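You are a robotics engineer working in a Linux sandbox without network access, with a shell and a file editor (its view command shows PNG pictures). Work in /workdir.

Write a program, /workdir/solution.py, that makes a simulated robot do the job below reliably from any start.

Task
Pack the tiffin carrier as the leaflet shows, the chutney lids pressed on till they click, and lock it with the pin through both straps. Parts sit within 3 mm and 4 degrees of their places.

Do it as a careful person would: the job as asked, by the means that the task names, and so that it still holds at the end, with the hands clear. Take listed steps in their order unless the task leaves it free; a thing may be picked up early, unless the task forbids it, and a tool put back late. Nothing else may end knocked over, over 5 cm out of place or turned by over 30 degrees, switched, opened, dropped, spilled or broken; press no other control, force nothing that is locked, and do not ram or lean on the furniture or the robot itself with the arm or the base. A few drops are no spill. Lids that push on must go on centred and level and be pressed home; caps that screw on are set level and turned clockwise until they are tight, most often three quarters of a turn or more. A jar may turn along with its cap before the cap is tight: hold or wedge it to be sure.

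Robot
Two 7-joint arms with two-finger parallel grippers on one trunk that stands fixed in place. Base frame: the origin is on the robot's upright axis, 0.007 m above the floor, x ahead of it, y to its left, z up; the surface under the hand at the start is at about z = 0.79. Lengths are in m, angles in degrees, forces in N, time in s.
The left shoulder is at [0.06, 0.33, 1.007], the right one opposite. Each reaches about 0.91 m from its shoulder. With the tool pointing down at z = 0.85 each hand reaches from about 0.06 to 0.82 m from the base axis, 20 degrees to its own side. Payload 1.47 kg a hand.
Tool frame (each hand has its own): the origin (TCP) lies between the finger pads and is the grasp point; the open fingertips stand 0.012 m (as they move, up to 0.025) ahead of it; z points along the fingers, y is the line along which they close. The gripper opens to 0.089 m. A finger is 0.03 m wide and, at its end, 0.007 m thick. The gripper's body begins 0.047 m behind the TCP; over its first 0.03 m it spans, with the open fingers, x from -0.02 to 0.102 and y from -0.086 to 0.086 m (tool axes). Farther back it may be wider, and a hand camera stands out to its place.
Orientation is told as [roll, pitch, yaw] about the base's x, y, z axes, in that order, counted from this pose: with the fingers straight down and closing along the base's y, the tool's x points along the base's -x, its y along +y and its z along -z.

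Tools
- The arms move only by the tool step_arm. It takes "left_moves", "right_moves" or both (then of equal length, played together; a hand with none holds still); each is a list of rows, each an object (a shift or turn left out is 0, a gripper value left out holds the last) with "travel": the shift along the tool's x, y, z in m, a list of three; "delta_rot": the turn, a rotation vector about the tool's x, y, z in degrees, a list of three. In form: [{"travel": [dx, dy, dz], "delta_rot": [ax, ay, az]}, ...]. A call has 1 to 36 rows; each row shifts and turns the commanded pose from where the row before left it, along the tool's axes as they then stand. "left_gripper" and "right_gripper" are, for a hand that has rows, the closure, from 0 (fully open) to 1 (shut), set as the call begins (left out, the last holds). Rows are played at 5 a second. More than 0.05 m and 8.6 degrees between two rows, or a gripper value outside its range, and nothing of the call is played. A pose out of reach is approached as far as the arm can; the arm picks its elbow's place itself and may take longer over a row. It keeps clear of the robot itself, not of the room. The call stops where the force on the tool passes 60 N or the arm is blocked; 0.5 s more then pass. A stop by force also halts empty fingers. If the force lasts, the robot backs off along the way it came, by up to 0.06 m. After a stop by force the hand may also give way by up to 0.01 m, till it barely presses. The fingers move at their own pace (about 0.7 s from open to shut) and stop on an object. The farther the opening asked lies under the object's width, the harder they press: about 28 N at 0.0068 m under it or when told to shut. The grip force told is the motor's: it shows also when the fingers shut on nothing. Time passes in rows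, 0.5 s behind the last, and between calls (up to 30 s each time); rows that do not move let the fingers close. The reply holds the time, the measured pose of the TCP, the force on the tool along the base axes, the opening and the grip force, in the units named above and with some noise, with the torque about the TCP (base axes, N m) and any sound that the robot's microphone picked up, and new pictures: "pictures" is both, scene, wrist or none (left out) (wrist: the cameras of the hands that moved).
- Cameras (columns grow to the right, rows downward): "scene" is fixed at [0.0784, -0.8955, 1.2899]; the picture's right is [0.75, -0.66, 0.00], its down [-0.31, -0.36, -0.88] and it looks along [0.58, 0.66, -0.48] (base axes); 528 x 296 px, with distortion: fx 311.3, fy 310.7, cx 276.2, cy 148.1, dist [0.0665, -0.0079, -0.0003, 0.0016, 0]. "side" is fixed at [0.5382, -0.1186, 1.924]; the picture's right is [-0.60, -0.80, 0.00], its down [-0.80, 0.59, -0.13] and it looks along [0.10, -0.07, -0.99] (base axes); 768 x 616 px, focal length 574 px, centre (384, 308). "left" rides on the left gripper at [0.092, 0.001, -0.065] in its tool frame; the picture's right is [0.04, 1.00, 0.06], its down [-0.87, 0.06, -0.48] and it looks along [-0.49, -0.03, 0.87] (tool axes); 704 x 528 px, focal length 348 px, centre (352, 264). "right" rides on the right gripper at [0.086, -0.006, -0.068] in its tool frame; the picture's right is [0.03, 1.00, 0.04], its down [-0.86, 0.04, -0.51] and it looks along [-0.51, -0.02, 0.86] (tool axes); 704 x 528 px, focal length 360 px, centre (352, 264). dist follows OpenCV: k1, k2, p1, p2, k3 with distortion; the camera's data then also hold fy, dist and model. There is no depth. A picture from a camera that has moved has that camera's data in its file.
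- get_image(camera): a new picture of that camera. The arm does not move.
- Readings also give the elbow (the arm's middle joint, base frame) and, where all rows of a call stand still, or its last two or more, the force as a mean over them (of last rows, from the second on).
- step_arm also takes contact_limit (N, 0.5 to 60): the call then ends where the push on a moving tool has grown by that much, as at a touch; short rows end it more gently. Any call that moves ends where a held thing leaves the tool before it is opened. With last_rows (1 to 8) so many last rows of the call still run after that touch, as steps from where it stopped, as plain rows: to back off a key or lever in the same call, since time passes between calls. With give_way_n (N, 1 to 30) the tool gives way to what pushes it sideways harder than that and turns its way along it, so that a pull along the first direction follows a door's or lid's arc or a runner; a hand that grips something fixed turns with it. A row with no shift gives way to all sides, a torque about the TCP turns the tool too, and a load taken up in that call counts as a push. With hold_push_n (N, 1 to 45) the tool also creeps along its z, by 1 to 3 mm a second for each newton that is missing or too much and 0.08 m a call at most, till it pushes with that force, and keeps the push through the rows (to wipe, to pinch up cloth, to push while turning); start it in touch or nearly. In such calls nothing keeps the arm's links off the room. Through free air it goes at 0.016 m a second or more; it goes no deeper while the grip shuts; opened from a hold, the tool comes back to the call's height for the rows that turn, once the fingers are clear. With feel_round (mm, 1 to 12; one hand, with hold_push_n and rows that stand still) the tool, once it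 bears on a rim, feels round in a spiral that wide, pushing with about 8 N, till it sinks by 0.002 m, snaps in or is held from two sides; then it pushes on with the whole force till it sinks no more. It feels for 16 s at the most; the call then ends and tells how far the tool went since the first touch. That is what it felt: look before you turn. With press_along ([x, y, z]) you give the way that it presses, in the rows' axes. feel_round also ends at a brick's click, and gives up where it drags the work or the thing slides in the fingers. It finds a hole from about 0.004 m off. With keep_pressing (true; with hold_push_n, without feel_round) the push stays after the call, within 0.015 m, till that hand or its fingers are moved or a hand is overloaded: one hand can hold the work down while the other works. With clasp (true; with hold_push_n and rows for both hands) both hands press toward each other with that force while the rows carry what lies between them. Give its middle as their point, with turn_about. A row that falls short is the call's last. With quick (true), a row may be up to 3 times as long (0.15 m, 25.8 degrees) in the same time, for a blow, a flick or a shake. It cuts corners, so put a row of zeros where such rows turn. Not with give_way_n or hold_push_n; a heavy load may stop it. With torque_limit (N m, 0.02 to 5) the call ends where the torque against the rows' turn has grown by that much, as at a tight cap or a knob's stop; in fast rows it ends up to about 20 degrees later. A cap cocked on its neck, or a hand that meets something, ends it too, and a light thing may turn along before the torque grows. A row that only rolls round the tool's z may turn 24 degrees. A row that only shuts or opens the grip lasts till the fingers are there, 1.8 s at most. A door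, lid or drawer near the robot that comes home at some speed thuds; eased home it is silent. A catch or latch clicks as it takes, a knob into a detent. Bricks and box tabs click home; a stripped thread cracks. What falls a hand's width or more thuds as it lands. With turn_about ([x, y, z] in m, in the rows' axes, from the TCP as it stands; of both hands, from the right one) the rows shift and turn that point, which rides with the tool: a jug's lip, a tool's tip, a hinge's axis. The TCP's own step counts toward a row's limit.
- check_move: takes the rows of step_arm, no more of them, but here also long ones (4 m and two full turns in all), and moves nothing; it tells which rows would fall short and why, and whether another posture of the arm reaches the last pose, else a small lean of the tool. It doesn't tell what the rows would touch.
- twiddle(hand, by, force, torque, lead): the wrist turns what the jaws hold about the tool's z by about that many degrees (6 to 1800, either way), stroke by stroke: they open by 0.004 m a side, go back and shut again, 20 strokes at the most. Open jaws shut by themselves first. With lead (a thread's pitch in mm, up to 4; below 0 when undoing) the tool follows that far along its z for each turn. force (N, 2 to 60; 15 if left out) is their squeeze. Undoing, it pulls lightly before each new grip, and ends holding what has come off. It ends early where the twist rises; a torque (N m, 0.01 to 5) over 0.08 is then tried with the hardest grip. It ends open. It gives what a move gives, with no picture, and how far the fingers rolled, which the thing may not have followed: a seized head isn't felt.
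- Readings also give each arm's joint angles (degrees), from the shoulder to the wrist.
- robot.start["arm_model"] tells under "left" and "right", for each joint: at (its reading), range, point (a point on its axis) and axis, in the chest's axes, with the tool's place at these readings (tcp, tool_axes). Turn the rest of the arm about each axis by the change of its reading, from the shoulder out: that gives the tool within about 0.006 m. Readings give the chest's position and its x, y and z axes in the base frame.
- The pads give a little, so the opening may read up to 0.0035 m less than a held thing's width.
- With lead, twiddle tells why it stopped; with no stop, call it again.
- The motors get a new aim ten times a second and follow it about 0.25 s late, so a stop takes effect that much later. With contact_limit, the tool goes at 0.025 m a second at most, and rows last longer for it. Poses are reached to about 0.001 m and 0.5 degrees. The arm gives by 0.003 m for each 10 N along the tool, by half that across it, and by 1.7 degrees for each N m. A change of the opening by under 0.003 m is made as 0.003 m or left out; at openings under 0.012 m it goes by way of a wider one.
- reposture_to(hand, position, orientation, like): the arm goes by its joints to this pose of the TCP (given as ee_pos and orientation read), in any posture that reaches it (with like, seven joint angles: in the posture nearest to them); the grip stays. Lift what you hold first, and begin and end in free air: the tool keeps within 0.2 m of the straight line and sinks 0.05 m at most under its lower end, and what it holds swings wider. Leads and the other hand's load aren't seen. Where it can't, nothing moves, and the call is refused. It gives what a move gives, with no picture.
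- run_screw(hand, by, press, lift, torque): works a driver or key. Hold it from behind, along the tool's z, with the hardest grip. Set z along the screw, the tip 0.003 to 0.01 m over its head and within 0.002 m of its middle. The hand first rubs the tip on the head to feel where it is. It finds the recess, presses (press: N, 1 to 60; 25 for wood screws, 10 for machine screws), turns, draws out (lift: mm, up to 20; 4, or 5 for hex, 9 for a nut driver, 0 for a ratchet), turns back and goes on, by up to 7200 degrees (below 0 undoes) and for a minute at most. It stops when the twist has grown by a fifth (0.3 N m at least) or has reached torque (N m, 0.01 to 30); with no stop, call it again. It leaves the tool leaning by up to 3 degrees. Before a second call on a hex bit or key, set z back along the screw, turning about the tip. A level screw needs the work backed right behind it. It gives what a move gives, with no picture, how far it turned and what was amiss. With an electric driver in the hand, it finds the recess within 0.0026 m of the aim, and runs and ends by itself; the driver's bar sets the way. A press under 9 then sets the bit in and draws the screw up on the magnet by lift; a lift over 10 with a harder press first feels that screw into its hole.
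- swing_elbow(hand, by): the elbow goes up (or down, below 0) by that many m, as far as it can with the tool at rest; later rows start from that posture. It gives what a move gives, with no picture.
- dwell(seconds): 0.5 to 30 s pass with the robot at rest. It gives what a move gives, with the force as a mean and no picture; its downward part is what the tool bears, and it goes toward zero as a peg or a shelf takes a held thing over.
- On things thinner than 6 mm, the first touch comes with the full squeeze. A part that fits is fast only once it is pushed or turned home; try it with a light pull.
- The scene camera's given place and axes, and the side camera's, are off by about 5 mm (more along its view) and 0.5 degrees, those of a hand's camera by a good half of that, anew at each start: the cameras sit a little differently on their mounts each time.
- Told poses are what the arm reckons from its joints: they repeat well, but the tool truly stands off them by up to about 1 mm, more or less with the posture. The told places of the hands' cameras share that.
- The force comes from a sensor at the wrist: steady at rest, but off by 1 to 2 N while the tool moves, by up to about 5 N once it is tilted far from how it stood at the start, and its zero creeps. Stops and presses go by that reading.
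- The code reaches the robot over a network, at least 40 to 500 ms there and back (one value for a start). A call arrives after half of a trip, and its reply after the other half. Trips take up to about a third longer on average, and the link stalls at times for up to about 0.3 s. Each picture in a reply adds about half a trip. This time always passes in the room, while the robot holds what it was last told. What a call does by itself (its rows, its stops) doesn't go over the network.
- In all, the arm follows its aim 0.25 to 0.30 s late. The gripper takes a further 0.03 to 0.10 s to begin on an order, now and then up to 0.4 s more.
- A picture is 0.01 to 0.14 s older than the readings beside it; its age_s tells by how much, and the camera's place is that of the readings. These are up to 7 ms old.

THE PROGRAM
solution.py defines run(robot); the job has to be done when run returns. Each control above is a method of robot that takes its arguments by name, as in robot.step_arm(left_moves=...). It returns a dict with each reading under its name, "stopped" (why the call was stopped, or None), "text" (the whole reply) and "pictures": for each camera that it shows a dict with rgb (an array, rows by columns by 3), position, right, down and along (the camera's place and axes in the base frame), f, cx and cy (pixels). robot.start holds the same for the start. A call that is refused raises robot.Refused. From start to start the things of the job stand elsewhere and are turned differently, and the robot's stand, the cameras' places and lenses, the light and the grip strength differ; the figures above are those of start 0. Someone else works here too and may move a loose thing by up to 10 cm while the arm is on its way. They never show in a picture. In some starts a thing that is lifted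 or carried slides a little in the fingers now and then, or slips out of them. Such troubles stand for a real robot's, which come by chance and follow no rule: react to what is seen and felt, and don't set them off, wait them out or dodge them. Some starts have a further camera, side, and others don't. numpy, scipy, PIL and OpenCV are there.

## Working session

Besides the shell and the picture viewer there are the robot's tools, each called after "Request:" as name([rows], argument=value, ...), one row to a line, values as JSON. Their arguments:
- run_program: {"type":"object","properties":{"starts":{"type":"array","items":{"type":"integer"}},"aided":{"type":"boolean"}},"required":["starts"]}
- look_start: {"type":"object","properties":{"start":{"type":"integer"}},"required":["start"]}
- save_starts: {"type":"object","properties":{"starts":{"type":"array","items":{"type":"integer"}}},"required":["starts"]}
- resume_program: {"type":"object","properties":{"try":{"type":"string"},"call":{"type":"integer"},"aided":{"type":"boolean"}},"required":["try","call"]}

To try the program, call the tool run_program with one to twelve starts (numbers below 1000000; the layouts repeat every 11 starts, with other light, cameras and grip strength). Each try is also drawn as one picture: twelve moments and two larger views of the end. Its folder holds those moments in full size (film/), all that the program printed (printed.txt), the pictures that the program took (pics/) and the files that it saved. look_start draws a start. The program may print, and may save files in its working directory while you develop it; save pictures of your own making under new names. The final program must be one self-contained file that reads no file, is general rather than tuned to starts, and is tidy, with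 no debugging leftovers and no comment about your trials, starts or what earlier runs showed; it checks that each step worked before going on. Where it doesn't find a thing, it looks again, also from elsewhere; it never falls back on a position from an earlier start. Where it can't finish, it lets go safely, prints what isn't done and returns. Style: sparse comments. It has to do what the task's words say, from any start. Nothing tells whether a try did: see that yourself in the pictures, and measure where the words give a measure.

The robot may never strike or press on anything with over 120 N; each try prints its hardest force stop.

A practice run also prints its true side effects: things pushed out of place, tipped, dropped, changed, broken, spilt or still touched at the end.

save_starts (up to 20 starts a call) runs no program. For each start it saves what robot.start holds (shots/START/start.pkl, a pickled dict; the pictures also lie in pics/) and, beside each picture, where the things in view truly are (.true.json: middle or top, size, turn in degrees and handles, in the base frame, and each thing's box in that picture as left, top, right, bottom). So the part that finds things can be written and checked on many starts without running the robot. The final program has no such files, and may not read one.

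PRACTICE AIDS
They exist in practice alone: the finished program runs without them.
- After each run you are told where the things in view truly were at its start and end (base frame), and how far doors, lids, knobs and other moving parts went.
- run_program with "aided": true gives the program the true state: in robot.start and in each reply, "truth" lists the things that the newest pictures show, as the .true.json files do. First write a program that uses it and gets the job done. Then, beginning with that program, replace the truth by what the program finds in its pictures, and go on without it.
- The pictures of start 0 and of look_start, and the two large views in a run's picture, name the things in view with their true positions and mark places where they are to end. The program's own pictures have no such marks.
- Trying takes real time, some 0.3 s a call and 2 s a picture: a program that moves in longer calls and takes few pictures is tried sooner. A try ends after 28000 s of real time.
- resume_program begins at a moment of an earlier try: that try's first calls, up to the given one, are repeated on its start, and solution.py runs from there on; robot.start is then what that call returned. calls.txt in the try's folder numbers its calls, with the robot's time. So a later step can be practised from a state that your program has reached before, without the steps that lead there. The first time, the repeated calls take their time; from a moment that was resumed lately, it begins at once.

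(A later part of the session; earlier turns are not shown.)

Request:
run_program(starts=[312,24,35,26,29,32], aided=true)

```text
start 312: the program ran to its end; ended at 1256 s after 542 calls; force stops 0; side effects: none; picture: runs/039_start312/film.png
truly, at the start (base frame, m): tiffin frame middle [0.753, -0.176, 0.769], turned -128.0 degrees; tiffin tin middle [0.592, -0.011, 0.733], turned 169.0 degrees; tiffin tin middle [0.575, -0.238, 0.733], turned -175.0 degrees; idli middle [0.773, 0.207, 0.723], turned 17.0 degrees; idli middle [0.684, 0.241, 0.723], turned 97.0 degrees; idli middle [0.705, 0.183, 0.723], turned -104.0 degrees; mint chutney pot middle [0.61, -0.404, 0.722], turned 178.0 degrees; tomato chutney pot middle [0.627, -0.473, 0.722], turned 167.0 degrees; tiffin lid middle [0.76, 0.014, 0.734], turned -72.0 degrees; locking pin middle [0.725, -0.43, 0.714], turned -58.0 degrees; chutney pot lid middle [0.477, -0.396, 0.714], turned 169.0 degrees; chutney pot lid middle [0.527, -0.483, 0.714], turned 166.0 degrees; steel idli dish middle [0.723, 0.214, 0.719], turned -166.0 degrees; cream cleaner middle [0.485, -0.674, 0.813], turned 62.0 degrees
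truly, at the end (base frame, m): tiffin frame middle [0.59, -0.002, 0.769], turned -90.0 degrees; tiffin tin middle [0.589, -0.001, 0.782], turned -131.0 degrees; tiffin tin middle [0.591, -0.002, 0.738], turned -115.0 degrees; idli middle [0.574, -0.029, 0.728], turned -97.0 degrees; idli middle [0.574, 0.023, 0.728], turned -19.0 degrees; idli middle [0.621, -0.002, 0.728], turned -29.0 degrees; mint chutney pot middle [0.561, -0.002, 0.775], turned 169.0 degrees; tomato chutney pot middle [0.618, -0.001, 0.775], turned -113.0 degrees; tiffin lid middle [0.591, -0.002, 0.828], turned -90.0 degrees; locking pin middle [0.59, -0.01, 0.813], turned -90.0 degrees; chutney pot lid middle [0.618, -0.001, 0.786], turned -134.0 degrees; chutney pot lid middle [0.561, -0.002, 0.786], turned 166.0 degrees
Snag: the tin slipped in the fingers
Snag: the idli slipped in the fingers
Snag: TEST: pin put far out
head [ 0.8592 -0.5198  0.715 ] yaw -58
Snag: the pin was hard to get at
head [ 0.7438 -0.4888  0.715 ] yaw -58
The carrier is packed and locked.

start 24: the program ran to its end; ended at 1351 s after 593 calls; force stops 0; side effects: none; picture: runs/039_start24/film.png
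truly, at the start (base frame, m): tiffin frame middle [0.733, 0.103, 0.753], turned -94.0 degrees; tiffin tin middle [0.679, 0.257, 0.719], turned -177.0 degrees; tiffin tin middle [0.591, 0.018, 0.719], turned -178.0 degrees; idli middle [0.59, 0.466, 0.71], turned 164.0 degrees; idli middle [0.522, 0.495, 0.71], turned 107.0 degrees; idli middle [0.542, 0.437, 0.71], turned 75.0 degrees; mint chutney pot middle [0.721, -0.067, 0.709], turned -162.0 degrees; tomato chutney pot middle [0.704, -0.192, 0.709], turned -152.0 degrees; tiffin lid middle [0.55, 0.173, 0.72], turned -38.0 degrees; locking pin middle [0.811, -0.101, 0.702], turned -96.0 degrees; chutney pot lid middle [0.637, -0.116, 0.702], turned 174.0 degrees; chutney pot lid middle [0.634, -0.214, 0.702], turned -148.0 degrees; steel urad dal canister middle [0.682, -0.451, 0.765], turned -56.0 degrees
truly, at the end (base frame, m): tiffin frame middle [0.601, 0.0, 0.753], turned -90.0 degrees; tiffin tin middle [0.6, 0.0, 0.724], turned 94.0 degrees; tiffin tin middle [0.601, 0.0, 0.765], turned -178.0 degrees; idli middle [0.586, 0.025, 0.715], turned 5.0 degrees; idli middle [0.587, -0.024, 0.715], turned -164.0 degrees; idli middle [0.628, 0.0, 0.715], turned -171.0 degrees; mint chutney pot middle [0.574, 0.0, 0.758], turned -15.0 degrees; tomato chutney pot middle [0.629, 0.0, 0.758], turned -169.0 degrees; tiffin lid middle [0.601, 0.0, 0.807], turned -90.0 degrees; locking pin middle [0.932, -0.042, 0.702], turned -142.0 degrees; chutney pot lid middle [0.629, 0.0, 0.768], turned 14.0 degrees; chutney pot lid middle [0.574, 0.0, 0.768], turned -148.0 degrees
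Snag: the frame slipped in the fingers
Snag: the idli slipped in the fingers
Snag: the idli slipped in the fingers
Snag: TEST: pin put far out
head [ 0.8388 -0.1215  0.7024] yaw -141
Snag: the pin was hard to get at
head [ 0.876  -0.0864  0.7024] yaw -140
Snag: the pin cannot be got at
head [ 0.8754 -0.0876  0.7024] yaw -142
Snag: the pin cannot be got at
head [ 0.8759 -0.0868  0.7024] yaw -142
Snag: the pin cannot be got at
head [ 0.8757 -0.0863  0.7024] yaw -142
Snag: the pin cannot be got at
Not done: the pin

start 35: the program ran to its end; ended at 957 s after 449 calls; force stops 0; side effects: none; picture: runs/039_start35/film.png
truly, at the start (base frame, m): tiffin frame middle [0.733, 0.103, 0.753], turned -94.0 degrees; tiffin tin middle [0.679, 0.257, 0.719], turned -177.0 degrees; tiffin tin middle [0.591, 0.018, 0.719], turned -178.0 degrees; idli middle [0.59, 0.466, 0.71], turned 164.0 degrees; idli middle [0.522, 0.495, 0.71], turned 107.0 degrees; idli middle [0.542, 0.437, 0.71], turned 75.0 degrees; mint chutney pot middle [0.721, -0.067, 0.709], turned -162.0 degrees; tomato chutney pot middle [0.704, -0.192, 0.709], turned -152.0 degrees; tiffin lid middle [0.55, 0.173, 0.72], turned -38.0 degrees; locking pin middle [0.811, -0.101, 0.702], turned -96.0 degrees; chutney pot lid middle [0.637, -0.116, 0.702], turned 174.0 degrees; chutney pot lid middle [0.634, -0.214, 0.702], turned -148.0 degrees; steel idli dish middle [0.564, 0.47, 0.706], turned 177.0 degrees; washing-up liquid middle [0.451, 0.629, 0.803], turned -46.0 degrees
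truly, at the end (base frame, m): tiffin frame middle [0.6, -0.001, 0.752], turned -90.0 degrees; tiffin tin middle [0.6, -0.001, 0.724], turned 93.0 degrees; tiffin tin middle [0.599, -0.001, 0.764], turned -148.0 degrees; idli middle [0.586, 0.023, 0.715], turned -67.0 degrees; idli middle [0.586, -0.025, 0.715], turned -164.0 degrees; idli middle [0.628, -0.001, 0.715], turned -170.0 degrees; mint chutney pot middle [0.572, 0.0, 0.758], turned -12.0 degrees; tomato chutney pot middle [0.627, -0.001, 0.758], turned -172.0 degrees; tiffin lid middle [0.6, -0.001, 0.807], turned -90.0 degrees; locking pin middle [0.6, -0.01, 0.794], turned -90.0 degrees; chutney pot lid middle [0.627, -0.001, 0.768], turned 14.0 degrees; chutney pot lid middle [0.572, 0.0, 0.768], turned -148.0 degrees
Snag: TEST: pin put far out
head [ 0.8374 -0.1206  0.7021] yaw -141
Snag: the pin was hard to get at
head [ 0.7212 -0.1529  0.7021] yaw -141
The carrier is packed and locked.

start 26: the program ran to its end; ended at 1154 s after 470 calls; force stops 0; side effects: none; picture: runs/039_start26/film.png
truly, at the start (base frame, m): tiffin frame middle [0.753, -0.176, 0.769], turned -128.0 degrees; tiffin tin middle [0.592, -0.011, 0.733], turned 169.0 degrees; tiffin tin middle [0.575, -0.238, 0.733], turned -175.0 degrees; idli middle [0.773, 0.207, 0.723], turned 17.0 degrees; idli middle [0.684, 0.241, 0.723], turned 97.0 degrees; idli middle [0.705, 0.183, 0.723], turned -104.0 degrees; mint chutney pot middle [0.61, -0.404, 0.722], turned 178.0 degrees; tomato chutney pot middle [0.627, -0.473, 0.722], turned 167.0 degrees; tiffin lid middle [0.76, 0.014, 0.734], turned -72.0 degrees; locking pin middle [0.725, -0.43, 0.714], turned -58.0 degrees; chutney pot lid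 middle [0.477, -0.396, 0.714], turned 169.0 degrees; chutney pot lid middle [0.527, -0.483, 0.714], turned 166.0 degrees; steel idli dish middle [0.723, 0.214, 0.719], turned -166.0 degrees; cream cleaner middle [0.485, -0.674, 0.813], turned 62.0 degrees
truly, at the end (base frame, m): tiffin frame middle [0.591, 0.001, 0.769], turned -89.0 degrees; tiffin tin middle [0.592, 0.0, 0.782], turned 130.0 degrees; tiffin tin middle [0.591, 0.0, 0.738], turned -114.0 degrees; idli middle [0.576, -0.028, 0.728], turned -97.0 degrees; idli middle [0.575, 0.027, 0.728], turned 84.0 degrees; idli middle [0.621, 0.001, 0.728], turned -22.0 degrees; mint chutney pot middle [0.562, -0.001, 0.775], turned -175.0 degrees; tomato chutney pot middle [0.619, 0.001, 0.775], turned -137.0 degrees; tiffin lid middle [0.592, 0.001, 0.828], turned -89.0 degrees; locking pin middle [0.593, -0.009, 0.813], turned -89.0 degrees; chutney pot lid middle [0.619, 0.001, 0.786], turned -130.0 degrees; chutney pot lid middle [0.562, -0.001, 0.786], turned 167.0 degrees
Snag: the lid is not where it was
Snag: TEST: pin put far out
head [ 0.8567 -0.5182  0.7161] yaw -58
Snag: the pin was hard to get at
head [ 0.7432 -0.4862  0.7161] yaw -55
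The carrier is packed and locked.

start 29: the program ran to its end; ended at 922 s after 431 calls; force stops 0; side effects: none; picture: runs/039_start29/film.png
truly, at the start (base frame, m): tiffin frame middle [0.767, -0.07, 0.815], turned -79.0 degrees; tiffin tin middle [0.74, 0.128, 0.78], turned -171.0 degrees; tiffin tin middle [0.604, -0.125, 0.78], turned -162.0 degrees; idli middle [0.683, 0.372, 0.771], turned 49.0 degrees; idli middle [0.64, 0.415, 0.771], turned -89.0 degrees; idli middle [0.62, 0.35, 0.771], turned 86.0 degrees; mint chutney pot middle [0.647, -0.303, 0.769], turned 175.0 degrees; tomato chutney pot middle [0.636, -0.237, 0.769], turned -175.0 degrees; tiffin lid middle [0.559, 0.03, 0.781], turned -95.0 degrees; locking pin middle [0.728, -0.267, 0.762], turned -62.0 degrees; chutney pot lid middle [0.536, -0.251, 0.762], turned -169.0 degrees; chutney pot lid middle [0.646, -0.368, 0.762], turned 149.0 degrees
truly, at the end (base frame, m): tiffin frame middle [0.571, 0.021, 0.815], turned -90.0 degrees; tiffin tin middle [0.572, 0.021, 0.828], turned -151.0 degrees; tiffin tin middle [0.571, 0.02, 0.785], turned -172.0 degrees; idli middle [0.557, 0.045, 0.776], turned 174.0 degrees; idli middle [0.557, -0.005, 0.776], turned 56.0 degrees; idli middle [0.6, 0.02, 0.776], turned -138.0 degrees; mint chutney pot middle [0.544, 0.02, 0.821], turned 115.0 degrees; tomato chutney pot middle [0.599, 0.021, 0.821], turned -125.0 degrees; tiffin lid middle [0.572, 0.021, 0.872], turned -90.0 degrees; locking pin middle [0.572, 0.012, 0.858], turned -90.0 degrees; chutney pot lid middle [0.599, 0.021, 0.831], turned -169.0 degrees; chutney pot lid middle [0.544, 0.02, 0.831], turned 149.0 degrees
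Snag: TEST: pin put far out
head [ 0.8501 -0.3667  0.7634] yaw -62
Snag: the pin was hard to get at
head [ 0.7308 -0.366   0.7634] yaw -62
The carrier is packed and locked.

start 32: the program ran to its end; ended at 890 s after 388 calls; force stops 0; side effects: none; picture: runs/039_start32/film.png
truly, at the start (base frame, m): tiffin frame middle [0.734, -0.198, 0.753], turned -102.0 degrees; tiffin tin middle [0.578, -0.077, 0.716], turned 156.0 degrees; tiffin tin middle [0.571, -0.25, 0.716], turned -173.0 degrees; idli middle [0.716, 0.253, 0.706], turned -74.0 degrees; idli middle [0.656, 0.265, 0.706], turned -41.0 degrees; idli middle [0.64, 0.199, 0.706], turned -3.0 degrees; mint chutney pot middle [0.641, -0.371, 0.704], turned 148.0 degrees; tomato chutney pot middle [0.616, -0.472, 0.704], turned 158.0 degrees; tiffin lid middle [0.746, -0.004, 0.717], turned -60.0 degrees; locking pin middle [0.727, -0.406, 0.697], turned -73.0 degrees; chutney pot lid middle [0.514, -0.345, 0.697], turned 151.0 degrees; chutney pot lid middle [0.494, -0.445, 0.697], turned 150.0 degrees; steel idli dish middle [0.677, 0.226, 0.702], turned 179.0 degrees
truly, at the end (base frame, m): tiffin frame middle [0.58, -0.001, 0.753], turned -89.0 degrees; tiffin tin middle [0.581, -0.001, 0.769], turned 131.0 degrees; tiffin tin middle [0.579, -0.002, 0.721], turned -154.0 degrees; idli middle [0.562, -0.03, 0.711], turned 136.0 degrees; idli middle [0.558, 0.025, 0.711], turned -42.0 degrees; idli middle [0.608, 0.002, 0.711], turned 143.0 degrees; mint chutney pot middle [0.641, -0.371, 0.704], turned 148.0 degrees; tomato chutney pot middle [0.616, -0.472, 0.704], turned 158.0 degrees; tiffin lid middle [0.746, -0.004, 0.717], turned -60.0 degrees; locking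 pin middle [0.727, -0.406, 0.697], turned -73.0 degrees; chutney pot lid middle [0.514, -0.345, 0.697], turned 151.0 degrees; chutney pot lid middle [0.494, -0.445, 0.697], turned 150.0 degrees
Snag: the tin is not where it was
Snag: the carrier is not to be seen
Snag: the carrier is not to be seen
Snag: the carrier is not to be seen
Snag: the carrier is not to be seen
Snag: the carrier is not to be seen
Snag: the carrier is not to be seen
Snag: the carrier is not to be seen
Snag: the carrier is not to be seen
Not done: the upper tin, the red pot, the green pot, the lid of the red pot, the lid of the green pot, the check of the pots, the lid, the pin
```

```bash
cd /workdir && cp dev/final_035.py solution.py; awk '/> draw_pin/{p=1} /> free_hands/{p=0} p' runs/039_start24/log.txt | cut -c1-220 | head -30; echo; awk '/> draw_pin/{p=1} /> free_hands/{p=0} p' runs/039_start35/log.txt | cut -c1-220 | tail -12
```

```text
> draw_pin [458] pin ([0.0881 0.0183 0.    ] [0.0765 0.0474 0.    ] [ 0.0891 -0.0129 -0.    ])
  [459] t1063 l n21 [0.3999 0.4594 1.2223] err [-0.1 -0.6  2.3] 0.3 F [ 1.2  1.  -0.1] M [-0.07  0.12 -0.02] w 29.1/0.1 q7 -27,-32,3,111,4,82,-9   
  [460] t1069 r n26 [ 0.8047 -0.1392  0.7553] err [ 0.7 -0.6  0.5] 0.2 F [0.6 0.3 0.2] M [-0.09  0.1  -0.03] w 34.1/0.0 q7 -8,63,30,80,23,3,-64   
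  [461] look v125 right
    fit pin solid 0.98 moved [0.1 0.3 0. ] [ 0. -0. -0.] TRUTH d [-0.1 -0.2 -0.9] tilt 1.0/1 v125
    fit pin solid 0.98 moved [0.6 0.8 0. ] [ 0. -0. -0.] TRUTH d [-0.1 -0.2 -0.9] tilt 1.0/1 v125
  [462] t1072 r n1 [ 0.8031 -0.1385  0.7247] err [ 0.5 -0.2 -0.1] 0.1 F [0.2 0.3 0.6] M [-0.06  0.07 -0.03] w 34.1/0.0 q7 -8,68,31,79,22,1,-65 3  
  [463] t1073 r n0 [ 0.8032 -0.1386  0.7256]  F [0.4 0.3 1.8] M [-0.06  0.03 -0.05] w 6.8/27.9 q7 -8,68,31,79,22,1,-65   
  [464] t1077 r n3 [ 0.8626 -0.1022  0.726 ] err [-0.1 -0.4 -0.6] 0.1 F [ 0.3  0.5 -0.1] M [-0.08  0.06 -0.05] w 6.8/27.7 q7 6,82,21,46,18,17,-54 6  
  [465] t1078 r n0 [ 0.8623 -0.1018  0.7263]  F [0.2 0.5 0.1] M [-0.06  0.05 -0.04] w 34.1/0.0 q7 6,81,21,46,18,17,-54   
  [466] t1080 r n1 [ 0.862  -0.1017  0.7544] err [-0.6  0.2 -1.9] 0.0 F [0.2 0.4 0.6] M [-0.07  0.07 -0.03] w 34.1/0.1 q7 5,76,20,50,19,17,-52   
> draw_pin [489] pin ([-0.1159 -0.0311  0.    ] [-0.12  0.    0.  ] [-0.1039 -0.06    0.    ])
  [490] t1136 r n18 [ 0.865  -0.1008  0.7547] err [-0.5 -0.5 -0.1] 0.2 F [0.4 0.3 0.2] M [-0.07  0.06 -0.04] w 34.1/0.0 q7 -2,81,35,49,-14,16,-33   
  [491] look v135 right
    fit pin solid 0.51 moved [17.5 18.6  0. ] [ 0.  -0.  -0.3] TRUTH d [-17.8 -13.7  -0.9] tilt 1.0/1 v135
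    fit pin solid 0.66 moved [17.2 13.9  0. ] [ 0.   0.  -0.3] TRUTH d [-11.1  -8.5  -0.9] tilt 1.0/1 v135
  ODD {'right hand out of reach, approached as far as the arm can': 'row 2 (row 2: the arm is stretched; short by 0.023 m and 0.0 degrees)'} [5.7, 92.3, 35.9, 26.6, -12.6, 25.1, -36.4]
  [492] t1138 r n2 [ 0.8771 -0.0885  0.7396] err [-12.6 -13.4  14.8] 0.0 F [0.2 0.2 0.4] M [-0.04  0.06 -0.01] w 34.1/0.1 q7 6,92,36,27,-13,25,-36 3  
  SHORT t: 1138.3 | left_ee_pos: [0.3999, 0.4603, 1.2199] | left_orientation: [-0.2, 20.0, -164.9] | left_wrist_force: [1.3, 0.6, -0.5] | left_moment: [-0.07, 0.16, -0.01] | left_gripper_width: 0.0143 | left_grasp_force:
  [493] t1140 r n0 [ 0.8772 -0.0884  0.7397]  F [0.2 0.3 0.3] M [-0.06  0.05 -0.03] w 0.0/22.9 q7 6,92,36,27,-13,25,-36   
  [494] t1141 r n0 [ 0.8771 -0.0884  0.7397]  F [0.2 0.3 0.3] M [-0.04  0.04 -0.03] w 34.1/0.1 q7 6,92,36,27,-13,25,-36   
  [495] t1142 r n1 [ 0.8768 -0.0887  0.7695] err [-0.3 -0.2 -0.1] 0.1 F [0.3 0.5 0.4] M [-0.07  0.08 -0.03] w 34.1/0.0 q7 2,84,35,38,-14,22,-33   
< SNAG set_aside the pin was hard to get at
< SNAG lock the pin was hard to get at
> draw_pin [519] pin ([-0.1159 -0.0311  0.    ] [-0.1039 -0.06    0.    ] [-0.0849 -0.0849  0.    ])
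< SNAG draw_pin the pin cannot be got at
< SNAG set_aside the pin cannot be got at
< SNAG lock the pin cannot be got at
> draw_pin [542] pin ([-0.1159 -0.0311  0.    ] [-0.1039 -0.06    0.    ] [-0.0849 -0.0849  0.    ])
< SNAG draw_pin the pin cannot be got at

> draw_pin [376] pin ([-0.1159 -0.0311  0.    ] [-0.1039 -0.06    0.    ] [-0.12  0.    0.  ])
  [377] t813 r n18 [ 0.8628 -0.099   0.754 ] err [-0.9  0.2 -0.6] 0.3 F [ 1.6  0.7 -0.8] M [-0.01  0.12  0.08] w 33.8/0.2 q7 -2,81,35,50,-14,16,-34   
  [378] look v098 right
    fit pin solid 1.00 moved [-0.9 -0.6  0. ] [ 0.   0.  -0.2] TRUTH d [-0.1  1.  -1.2] tilt 1.0/1 v098
    fit pin solid 1.00 moved [-0.4 -0.1  0. ] [ 0.   0.  -0.2] TRUTH d [-0.1  1.  -1.2] tilt 1.0/1 v098
  [379] t816 r n1 [ 0.8624 -0.1002  0.7238] err [-0.5 -0.3 -0.8] 0.1 F [ 1.8  0.6 -0.2] M [-0.03  0.15  0.09] w 33.8/0.2 q7 -1,86,36,45,-14,16,-36 3  
  [380] t817 r n0 [ 0.8626 -0.1001  0.7242]  F [ 1.7  0.6 -0.3] M [-0.02  0.13  0.09] w 6.8/21.6 q7 -1,86,36,45,-14,16,-36   
  [381] t823 r n3 [ 0.7465 -0.1314  0.7255] err [-0.2 -0.2  0.3] 0.3 F [ 1.2  0.6 -1.1] M [-0.02  0.09  0.06] w 6.8/22.1 q7 -15,63,32,96,-16,-10,-31 6  
  [382] t824 r n0 [ 0.7466 -0.1314  0.7256]  F [ 1.3  0.6 -0.6] M [-0.01  0.08  0.06] w 33.8/0.0 q7 -15,63,32,96,-16,-10,-31   
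  [383] t825 r n1 [ 0.7459 -0.1311  0.7548] err [-0.7  0.3 -0.7] 0.1 F [ 1.5  0.4 -0.8] M [0.02 0.09 0.08] w 33.8/0.1 q7 -16,59,33,98,-15,-8,-30   
< SNAG set_aside the pin was hard to get at
< SNAG lock the pin was hard to get at
```

```bash
cd /workdir && awk '/===== the upper tin/{p=1} p' runs/039_start32/log.txt | cut -c1-230 | head -120
```

```text
===== the upper tin
> pack [177] tin [ 0.   0.  44.6] 79 1.6000
> fetch [177] (tin)  0.0896
> pick [177] tin (right tilt0 ([ 0.53   -0.57    0.6903] )) 0.0120
  [178] t472 l n29 [0.4002 0.4593 1.2222] err [ 0.2 -0.7  2.2] 0.2 F [-1.2  0.5  0.2] M [-0.06 -0.14 -0.05] w 54.0/0.0 q7 -58,-36,20,110,20,85,-23   
  [179] UNWIND left -58
  [180] t478 r n17 [ 0.5303 -0.6338  0.8532] err [ 0.3  0.6 -0.3] 0.2 F [ 0.3  0.4 -0.5] M [-0.08 -0.02  0.  ] w 22.7/0.1 q7 -24,24,-10,104,5,52,-36   
  [181] look v049 right
    fit tin solid 0.75 moved [0.2 0.6 0. ] [0. 0. 0.] TRUTH d [-0.8  0.6 -0.4] tilt 0.0/0 v049
    fit tin solid 0.75 moved [-0.8  1.1  0. ] [0. 0. 0.] TRUTH d [-0.8  0.6 -0.4] tilt 0.0/0 v049
  [182] t481 r n6 [ 0.5296 -0.6341  0.788 ] err [-0.7 -0.3 -0.5] 0.3 F [ 0.1  0.4 -0.4] M [-0.1  -0.03 -0.01] w 22.7/0.0 q7 -25,31,-9,107,7,43,-38   
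  [183] look v050 right
    fit tin solid 0.62 moved [-0.2 -0.2  0. ] [0. 0. 0.] TRUTH d [-0.9  0.4 -0.4] tilt 0.0/0 v050
  [184] t484 r n2 [ 0.5303 -0.6339  0.7444] err [ 0.  -0.1  0.9] 0.3 F [0.  0.6 0.1] M [-0.1   0.01  0.  ] w 22.7/0.0 q7 -25,36,-8,107,8,38,-38 3  
  [185] t486 r n0 [ 0.5302 -0.6339  0.7445]  F [-0.1  0.6  0. ] M [-0.06  0.01  0.02] w 4.8/19.2 q7 -25,36,-8,107,8,38,-38   
  [186] t486 r n1 [ 0.5296 -0.6335  0.7554] err [-0.7  0.3 -0.6] 0.3 F [-0.5  0.8 -1. ] M [-0.18 -0.06 -0.01] w 4.8/19.3 q7 -25,34,-8,107,7,39,-38   
< pick right
  [188] t496 r n38 [ 0.5262 -0.0074  0.9407] err [ 0.1 -0.2 -0.7] 0.2 F [-0.1  0.5 -1. ] M [-0.13 -0.07  0.  ] w 4.8/19.7 q7 20,21,18,96,-7,65,-12   
  [189] look v051 right
    load tin [0.84, 0.92, 0.92, 0.72] moved(tool) [0.6 0.  1.9] [-0.  -0.1  0. ] TRUTH d [-0.3  0.  -0.9] tilt 0.2/0 v051
    fit tin solid 0.78 moved [-1.2 -1.1  0. ] [0. 0. 0.] TRUTH d [-1.8  0.9 -0.3] tilt 0.0/0 v051
    fit tin solid 0.78 moved [-0.7 -0.6  0. ] [0. 0. 0.] TRUTH d [-1.8  0.9 -0.3] tilt 0.0/0 v051
  [190] t500 r n9 [ 0.6294 -0.041   0.8858] err [ 0.   0.5 -0.8] 0.1 F [ 0.1  0.7 -1.2] M [-0.11 -0.07  0.  ] w 4.8/19.8 q7 17,38,14,78,-10,65,-18   
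  [191] look v052 right
    load tin [0.92, 0.92, 0.74, 0.43] moved(tool) [ 0.1  0.1 -0.3] [-0. -0. -0.] TRUTH d [-0.8  0.4 -0.8] tilt 0.2/1 v052
  [192] t502 r n1 [ 0.629  -0.0418  0.8867] err [-0.4 -0.3  0.3] 0.2 F [-0.1  0.5 -0.9] M [-0.12 -0.06  0.  ] w 4.8/19.0 q7 17,38,14,78,-10,65,-18   
< fetch (right )
> seat [192] right 
  [193] t503 r n0 [ 0.6291 -0.0417  0.8867]  F [-0.1  0.5 -0.9] M [-0.12 -0.06  0.  ] w 4.8/19.7 q7 17,38,14,78,-10,65,-18   
  [194] t507 r n3 [ 0.6305 -0.0415  0.8059] err [0.6 0.  0. ] 0.2 F [-0.2  0.6 -0.8] M [-0.12 -0.08  0.  ] w 4.8/19.7 q7 17,44,13,82,-11,56,-17 4  
  [195] t508 r n1 [ 0.6304 -0.0416  0.8061] err [ 0.5 -0.1  0.2] 0.2 F [-0.2  0.5 -0.8] M [-0.11 -0.08  0.  ] w 4.8/19.6 q7 17,44,13,82,-11,56,-17   
  [196] t511 r n9 [ 0.6302 -0.0417  0.7944] err [ 0.3 -0.2  4.6] 0.2 F [-0.2  0.6 -0.4] M [-0.09 -0.07  0.  ] w 4.4/19.6 q7 17,45,13,82,-11,54,-17 4 TOUCH 
< lower -0.0024
  [197] t512 r n1 [ 0.6304 -0.0417  0.795 ] err [ 0.8 -0.   0.6] 0.0 F [-0.1  0.4 -0.9] M [-0.1  -0.06 -0.01] w 4.4/18.9 q7 17,45,13,82,-11,54,-17   
  [198] t513 r n0 [ 0.6294 -0.0417  0.795 ]  F [-0.1  0.5 -0.2] M [-0.06  0.   -0.01] w 16.8/0.0 q7 17,44,13,83,-11,54,-17   
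  [199] t515 r n4 [ 0.6291 -0.0421  0.841 ] err [-0.3 -0.4  1. ] 0.0 F [-0.1  0.4  0. ] M [-0.07 -0.01  0.  ] w 16.8/0.1 q7 17,41,14,81,-10,59,-18   
> in_place [199] tin  1.8500
  [200] t517 r n10 [ 0.54   -0.0297  0.9203] err [ 0.4 -0.3  0.4] 0.2 F [-0.3  0.4 -0. ] M [-0.07 -0.01  0.  ] w 16.8/0.0 q7 18,12,15,116,-5,38,3   
  [201] look v053 right
    down v053 [0.53, 0.53] play [ 1.2 -0.5] top d [-1.2 -0.1 -2.8] tilt 0.0/3 frame 0.92 d [-1.4  0.4 -0. ] yaw -89.5 -89.0 eye [ -9.  20. 282.]
  [202] t521 r n6 [ 0.5674 -0.0122  0.9286] err [-0.1 -0.2 -0. ] 0.4 F [-0.1  0.5  0.1] M [-0.1  -0.01  0.  ] w 16.8/0.1 q7 21,27,14,87,-7,66,4   
  [203] look v054 right
    fit tin solid 0.52 moved [1.5 0.8 2.2] [ 0.7 -3.  -0. ] TRUTH d [-1.1  0.4 -0.7] tilt 3.1/3 v054
< in_place False
> pick [203] tin (left tilt0 ([ 0.5798 -0.0011  0.7409] )) 0.0060
  [204] t527 r n20 [ 0.399  -0.4599  1.2196] err [-1.   0.1 -0.4] 0.3 F [-0.1 -0.3 -0.1] M [0.   0.01 0.02] w 16.8/0.0 q7 -3,-33,-12,111,-7,82,1   
  [205] UNWIND right -3
  [206] t534 l n22 [ 0.5307 -0.0427  0.9039] err [-0.2  0.5 -0.1] 0.1 F [-0.4  0.4 -0.2] M [-0.09 -0.14 -0.01] w 17.9/0.0 q7 11,33,36,88,-21,65,2   
  [207] look v055 left
    fit tin solid 0.39 moved [0.  4.5 0. ] [0. 0. 0.] TRUTH d [ 0.3  4.4 -2.8] tilt 0.0/3 v055
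    fit tin any 0.75 moved [ 0.3 -0.3  0. ] [0. 0. 0.] TRUTH d [ 0.6  4.1 -2.8] tilt 0.0/3 v055
    fit tin solid 0.39 moved [-1. -1.  0.] [0. 0. 0.] TRUTH d [ 0.3  4.4 -2.8] tilt 0.0/3 v055
    fit tin any 0.75 moved [ 0.3 -0.3  0. ] [0. 0. 0.] TRUTH d [ 0.6  4.1 -2.8] tilt 0.0/3 v055
  [208] t537 l n6 [ 0.5331 -0.0387  0.8388] err [ 0.3  0.2 -0.2] 0.1 F [-0.4  0.5 -0.4] M [-0.11 -0.1  -0.01] w 17.9/0.0 q7 11,38,33,93,-24,57,3   
  [209] look v056 left
    fit tin solid 0.20 moved [-0.7 -2.8  0. ] [0. 0. 0.] TRUTH d [-0.1  1.3 -2.8] tilt 0.0/3 v056
< SNAG pick the tin is not where it was
< SNAG pack the tin is not where it was
> free_hands [209]
  [210] t539 l n2 [ 0.533  -0.0389  0.89  ] err [-0.1 -0.1 -0.3] 0.1 F [-1.   0.6  0. ] M [-0.09 -0.15 -0.02] w 17.9/0.0 q7 11,34,35,90,-21,63,1   
  [211] t544 l n22 [0.3993 0.4612 1.2182] err [-0.7  1.2 -1.8] 0.4 F [-0.6  1.   0. ] M [-0.08 -0.12 -0.06] w 17.9/0.0 q7 -25,-32,1,111,4,81,-9   
  [212] t545 r n1 [ 0.4003 -0.4604  1.2195] err [-0.1  0.   0. ] 0.1 F [-0.2  0.3 -0.2] M [-0.01 -0.02  0.  ] w 16.8/0.0 q7 -22,-32,-1,111,2,82,-7   
> look_round [212] 1
  [213] t548 l n10 [0.3992 0.5607 1.2201] err [-0.8  0.7  0.1] 0.3 F [-0.9  0.7  0.3] M [-0.02 -0.07 -0.06] w 14.0/0.0 q7 -16,-40,-21,126,15,55,-42   
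  [214] look v057 left
  [215] t552 l n10 [0.6201 0.4197 1.2   ] err [ 0.1 -0.3  0. ] 0.2 F [-0.4  0.5 -0.1] M [-0.07 -0.05 -0.07] w 14.0/0.2 q7 -10,2,-1,85,5,70,-11   
  [216] look v058 left
  [217] t556 l n12 [0.5799 0.1    1.1996] err [-0.1  0.  -0.4] 0.1 F [-0.7  0.6  0.2] M [-0.07 -0.07 -0.04] w 14.0/0.1 q7 7,-1,18,90,-5,65,12   
  [218] look v059 left
  [219] t560 l n9 [0.409  0.2001 1.2197] err [-1.   0.1 -0.3] 0.2 F [-1.6  0.9  0. ] M [-0.05 -0.05 -0.08] w 14.0/0.0 q7 8,-51,10,136,3,49,7   
  [220] look v060 left
  [221] t564 l n11 [0.4012 0.4601 1.2204] err [1.2 0.1 0.4] 0.2 F [-0.8  1.   0.2] M [-0.09 -0.15 -0.07] w 14.0/0.0 q7 -5,-33,-11,111,-6,82,0   
  [222] UNWIND left -5
  [223] t568 r n10 [ 0.4003 -0.56    1.2202] err [ 0.3 -0.   0.2] 0.1 F [ 0.1 -0.2 -0.3] M [ 0.06 -0.01  0.06] w 14.0/0.1 q7 -13,-41,-23,126,13,54,-40   
  [224] look v061 right
  [225] t572 r n10 [ 0.6197 -0.4187  1.2001] err [-0.3  1.3  0.1] 0.2 F [-0.1  0.2 -0.3] M [-0.01  0.    0.01] w 14.0/0.0 q7 -6,2,-4,85,5,70,-12   
  [226] look v062 right
  [227] t577 r n12 [ 0.5803 -0.1003  1.1994] err [ 0.3 -0.3 -0.6] 0.2 F [-0.4  0.2 -0. ] M [-0.02  0.    0.01] w 14.0/0.0 q7 11,-0,15,89,-5,65,12   
  [228] look v063 right
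  [229] t580 r n9 [ 0.4101 -0.1997  1.2195] err [ 0.1  0.3 -0.5] 0.1 F [-0.7 -0.3 -0.6] M [0.04 0.01 0.05] w 14.0/0.1 q7 12,-51,8,136,-0,49,10   
  [230] look v064 right
> find_carrier [230] (  )
< SNAG find_carrier the carrier is not to be seen
< SNAG look_round the carrier is not to be seen
> free_hands [230]
  [231] t583 l n1 [0.4003 0.4604 1.2203] err [0.1 0.  0. ] 0.0 F [-0.7  0.5 -0.1] M [-0.06 -0.11 -0.05] w 14.0/0.1 q7 -22,-32,-1,111,2,82,-7   
  [232] t584 r n1 [ 0.4103 -0.1996  1.2195] err [0. 0. 0.] 0.0 F [-0.2  0.  -0.3] M [0.04 0.   0.05] w 14.0/0.1 q7 12,-50,8,136,-1,49,10   
  [233] t587 r n11 [ 0.3993 -0.4603  1.22  ] err [-0.7 -0.3 -0. ] 0.1 F [-0.2 -0.1  0. ] M [-0.02 -0.01  0.01] w 14.0/0.1 q7 -1,-34,-13,111,-8,82,2   
  [234] UNWIND right -1
> look_round [234] 2
  [235] t591 l n10 [0.3591 0.5997 1.2205] err [-0.9 -0.3  0.5] 0.2 F [-0.8  0.6  0. ] M [-0.04 -0.09 -0.08] w 14.0/0.1 q7 -14,-42,-30,123,12,59,-46   
  [236] look v065 left
  [237] t595 l n10 [0.58   0.4602 1.2   ] err [0.  0.2 0. ] 0.2 F [-0.6  0.6 -0.3] M [-0.08 -0.11 -0.05] w 14.0/0.0 q7 -7,-4,-9,92,6,70,-17   
  [238] look v066 left
  [239] t600 l n12 [0.5407 0.1404 1.2002] err [0.7 0.4 0.2] 0.2 F [-1.   0.6  0.3] M [-0.05 -0.12 -0.04] w 14.0/0.1 q7 8,-11,14,100,-0,64,6   
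  [240] look v067 left
  [241] t603 l n9 [0.37   0.2397 1.2202] err [ 0.  -0.3  0.2] 0.2 F [-1.3  0.7  0.1] M [-0.02 -0.02 -0.06] w 14.0/0.0 q7 9,-61,6,139,3,55,3   
  [242] look v068 left
  [243] t607 l n11 [0.4003 0.4605 1.22  ] err [0.3 0.5 0. ] 0.2 F [-0.7  0.7  0. ] M [-0.09 -0.11 -0.06] w 14.0/0.0 q7 -4,-33,-11,111,-6,82,0   
  [244] UNWIND left -4
  [245] t612 r n10 [ 0.3605 -0.6002  1.2196] err [ 0.5 -0.2 -0.4] 0.3 F [-0.1 -0.3 -0.3] M [0.04 0.02 0.04] w 14.0/0.0 q7 -13,-42,-30,123,11,59,-46   
  [246] look v069 right
  [247] t616 r n10 [ 0.58   -0.4599  1.2007] err [-0.   0.1  0.7] 0.3 F [-0.2  0.1 -0.4] M [-0.02 -0.04  0.01] w 14.0/0.1 q7 -6,-4,-10,92,6,70,-17   
  [248] look v070 right
  [249] t620 r n12 [ 0.54   -0.1398  1.1992] err [-0.   0.2 -0.8] 0.5 F [-0.3  0.2 -0.1] M [-0.01 -0.02  0.01] w 14.0/0.1 q7 8,-11,13,100,-1,64,7   
  [250] look v071 right
  [251] t624 r n9 [ 0.3702 -0.2404  1.2194] err [ 0.2 -0.4 -0.6] 0.1 F [-0.7 -0.3 -0.5] M [0.04 0.01 0.05] w 14.0/0.0 q7 9,-61,5,140,2,55,3   
  [252] look v072 right
> find_carrier [252] (  )
< SNAG find_carrier the carrier is not to be seen
< SNAG look_round the carrier is not to be seen
> free_hands [252]
  [253] t626 l n1 [0.4002 0.4603 1.2203] err [0. 0. 0.] 0.1 F [-0.6  0.6  0.1] M [-0.08 -0.09 -0.05] w 14.0/0.1 q7 -22,-32,-1,111,2,82,-7   
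  [254] t627 r n1 [ 0.3703 -0.2404  1.2191] err [0. 0. 0.] 0.0 F [-0.1  0.  -0.2] M [0.04 0.02 0.05] w 14.0/0.0 q7 9,-61,5,140,2,55,3   
  [255] t630 r n11 [ 0.4    -0.4608  1.22  ] err [-0.  -0.8 -0. ] 0.2 F [-0.1 -0.2 -0.1] M [ 0.   -0.01  0.  ] w 14.0/0.0 q7 -3,-33,-12,111,-7,82,1   
  [256] UNWIND right -3
> look_round [256] 3
  [257] t634 l n10 [0.4393 0.5197 1.2201] err [-0.7 -0.3  0.1] 0.3 F [-1.1  0.9  0.1] M [-0.09 -0.1  -0.13] w 14.0/0.2 q7 -13,-39,-17,127,14,50,-34   
  [258] look v073 left
  [259] t638 l n10 [0.6596 0.3795 1.1997] err [-0.4 -0.5 -0.3] 0.3 F [-0.6  0.5  0.1] M [-0.03 -0.09 -0.05] w 14.0/0.1 q7 -7,9,1,76,2,71,-6   
```

```bash
cd /workdir && ls && ls src dev && wc -l src/*.py && md5sum solution.py dev/final_035.py && cat dev/build.sh
```

```text
__pycache__
dev
pics
runs
shots
solution.py
src
start0
v
dev:
base0.py
base1.py
build.sh
cal.pkl
check.py
common.py
dbg.py
dbg2.py
e1.py
e2.py
e3.py
e4.py
e5.py
e6.py
edit.py
f.py
final_030.py
final_035.py
g.sh
hook_pin.py
hook_pin2.py
hook_pot.py
hook_recal.py
l.sh
m.py
mont.py
moved.py
old_g_job.py
old_h_job.py
p.sh
pp.sh
q.py
s.sh
scene0.pkl
scene1.pkl
scene10.pkl
scene2.pkl
scene3.pkl
scene4.pkl
scene5.pkl
scene6.pkl
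scene7.pkl
scene8.pkl
scene9.pkl
src_037
t1.py
t2.py
t3.py
t4.py
t5.py
t_any.py
t_cal.py
t_dish.py
t_end.py
t_fr.py
t_hand.py
t_lens.py
t_load.py
t_pad.py
t_plan.py
t_prof.py
t_reach.py
t_reach2.py
t_reach3.py
t_rings.py
t_scene.py
t_search.py
t_sight.py
t_strap.py
t_view.py
trk.py
truecal.pkl
util.py
vis0.py

src:
a_geom.py
b_view.py
c_things.py
d_arm.py
e_scene.py
f_plan.py
g_hands.py
h_job.py
   96 src/a_geom.py
  187 src/b_view.py
  274 src/c_things.py
  173 src/d_arm.py
  157 src/e_scene.py
  245 src/f_plan.py
  338 src/g_hands.py
  438 src/h_job.py
 1908 total
905517b9ca745bb7230f351d33dac54b  solution.py
905517b9ca745bb7230f351d33dac54b  dev/final_035.py
#!/bin/sh
cd /workdir; cat src/[a-h]_*.py dev/dbg.py dev/dbg2.py > solution.py; for l in "$@"; do echo "$l" >> solution.py; done; python -m pyflakes solution.py 2>/dev/null | head; python -m py_compile solution.py
```

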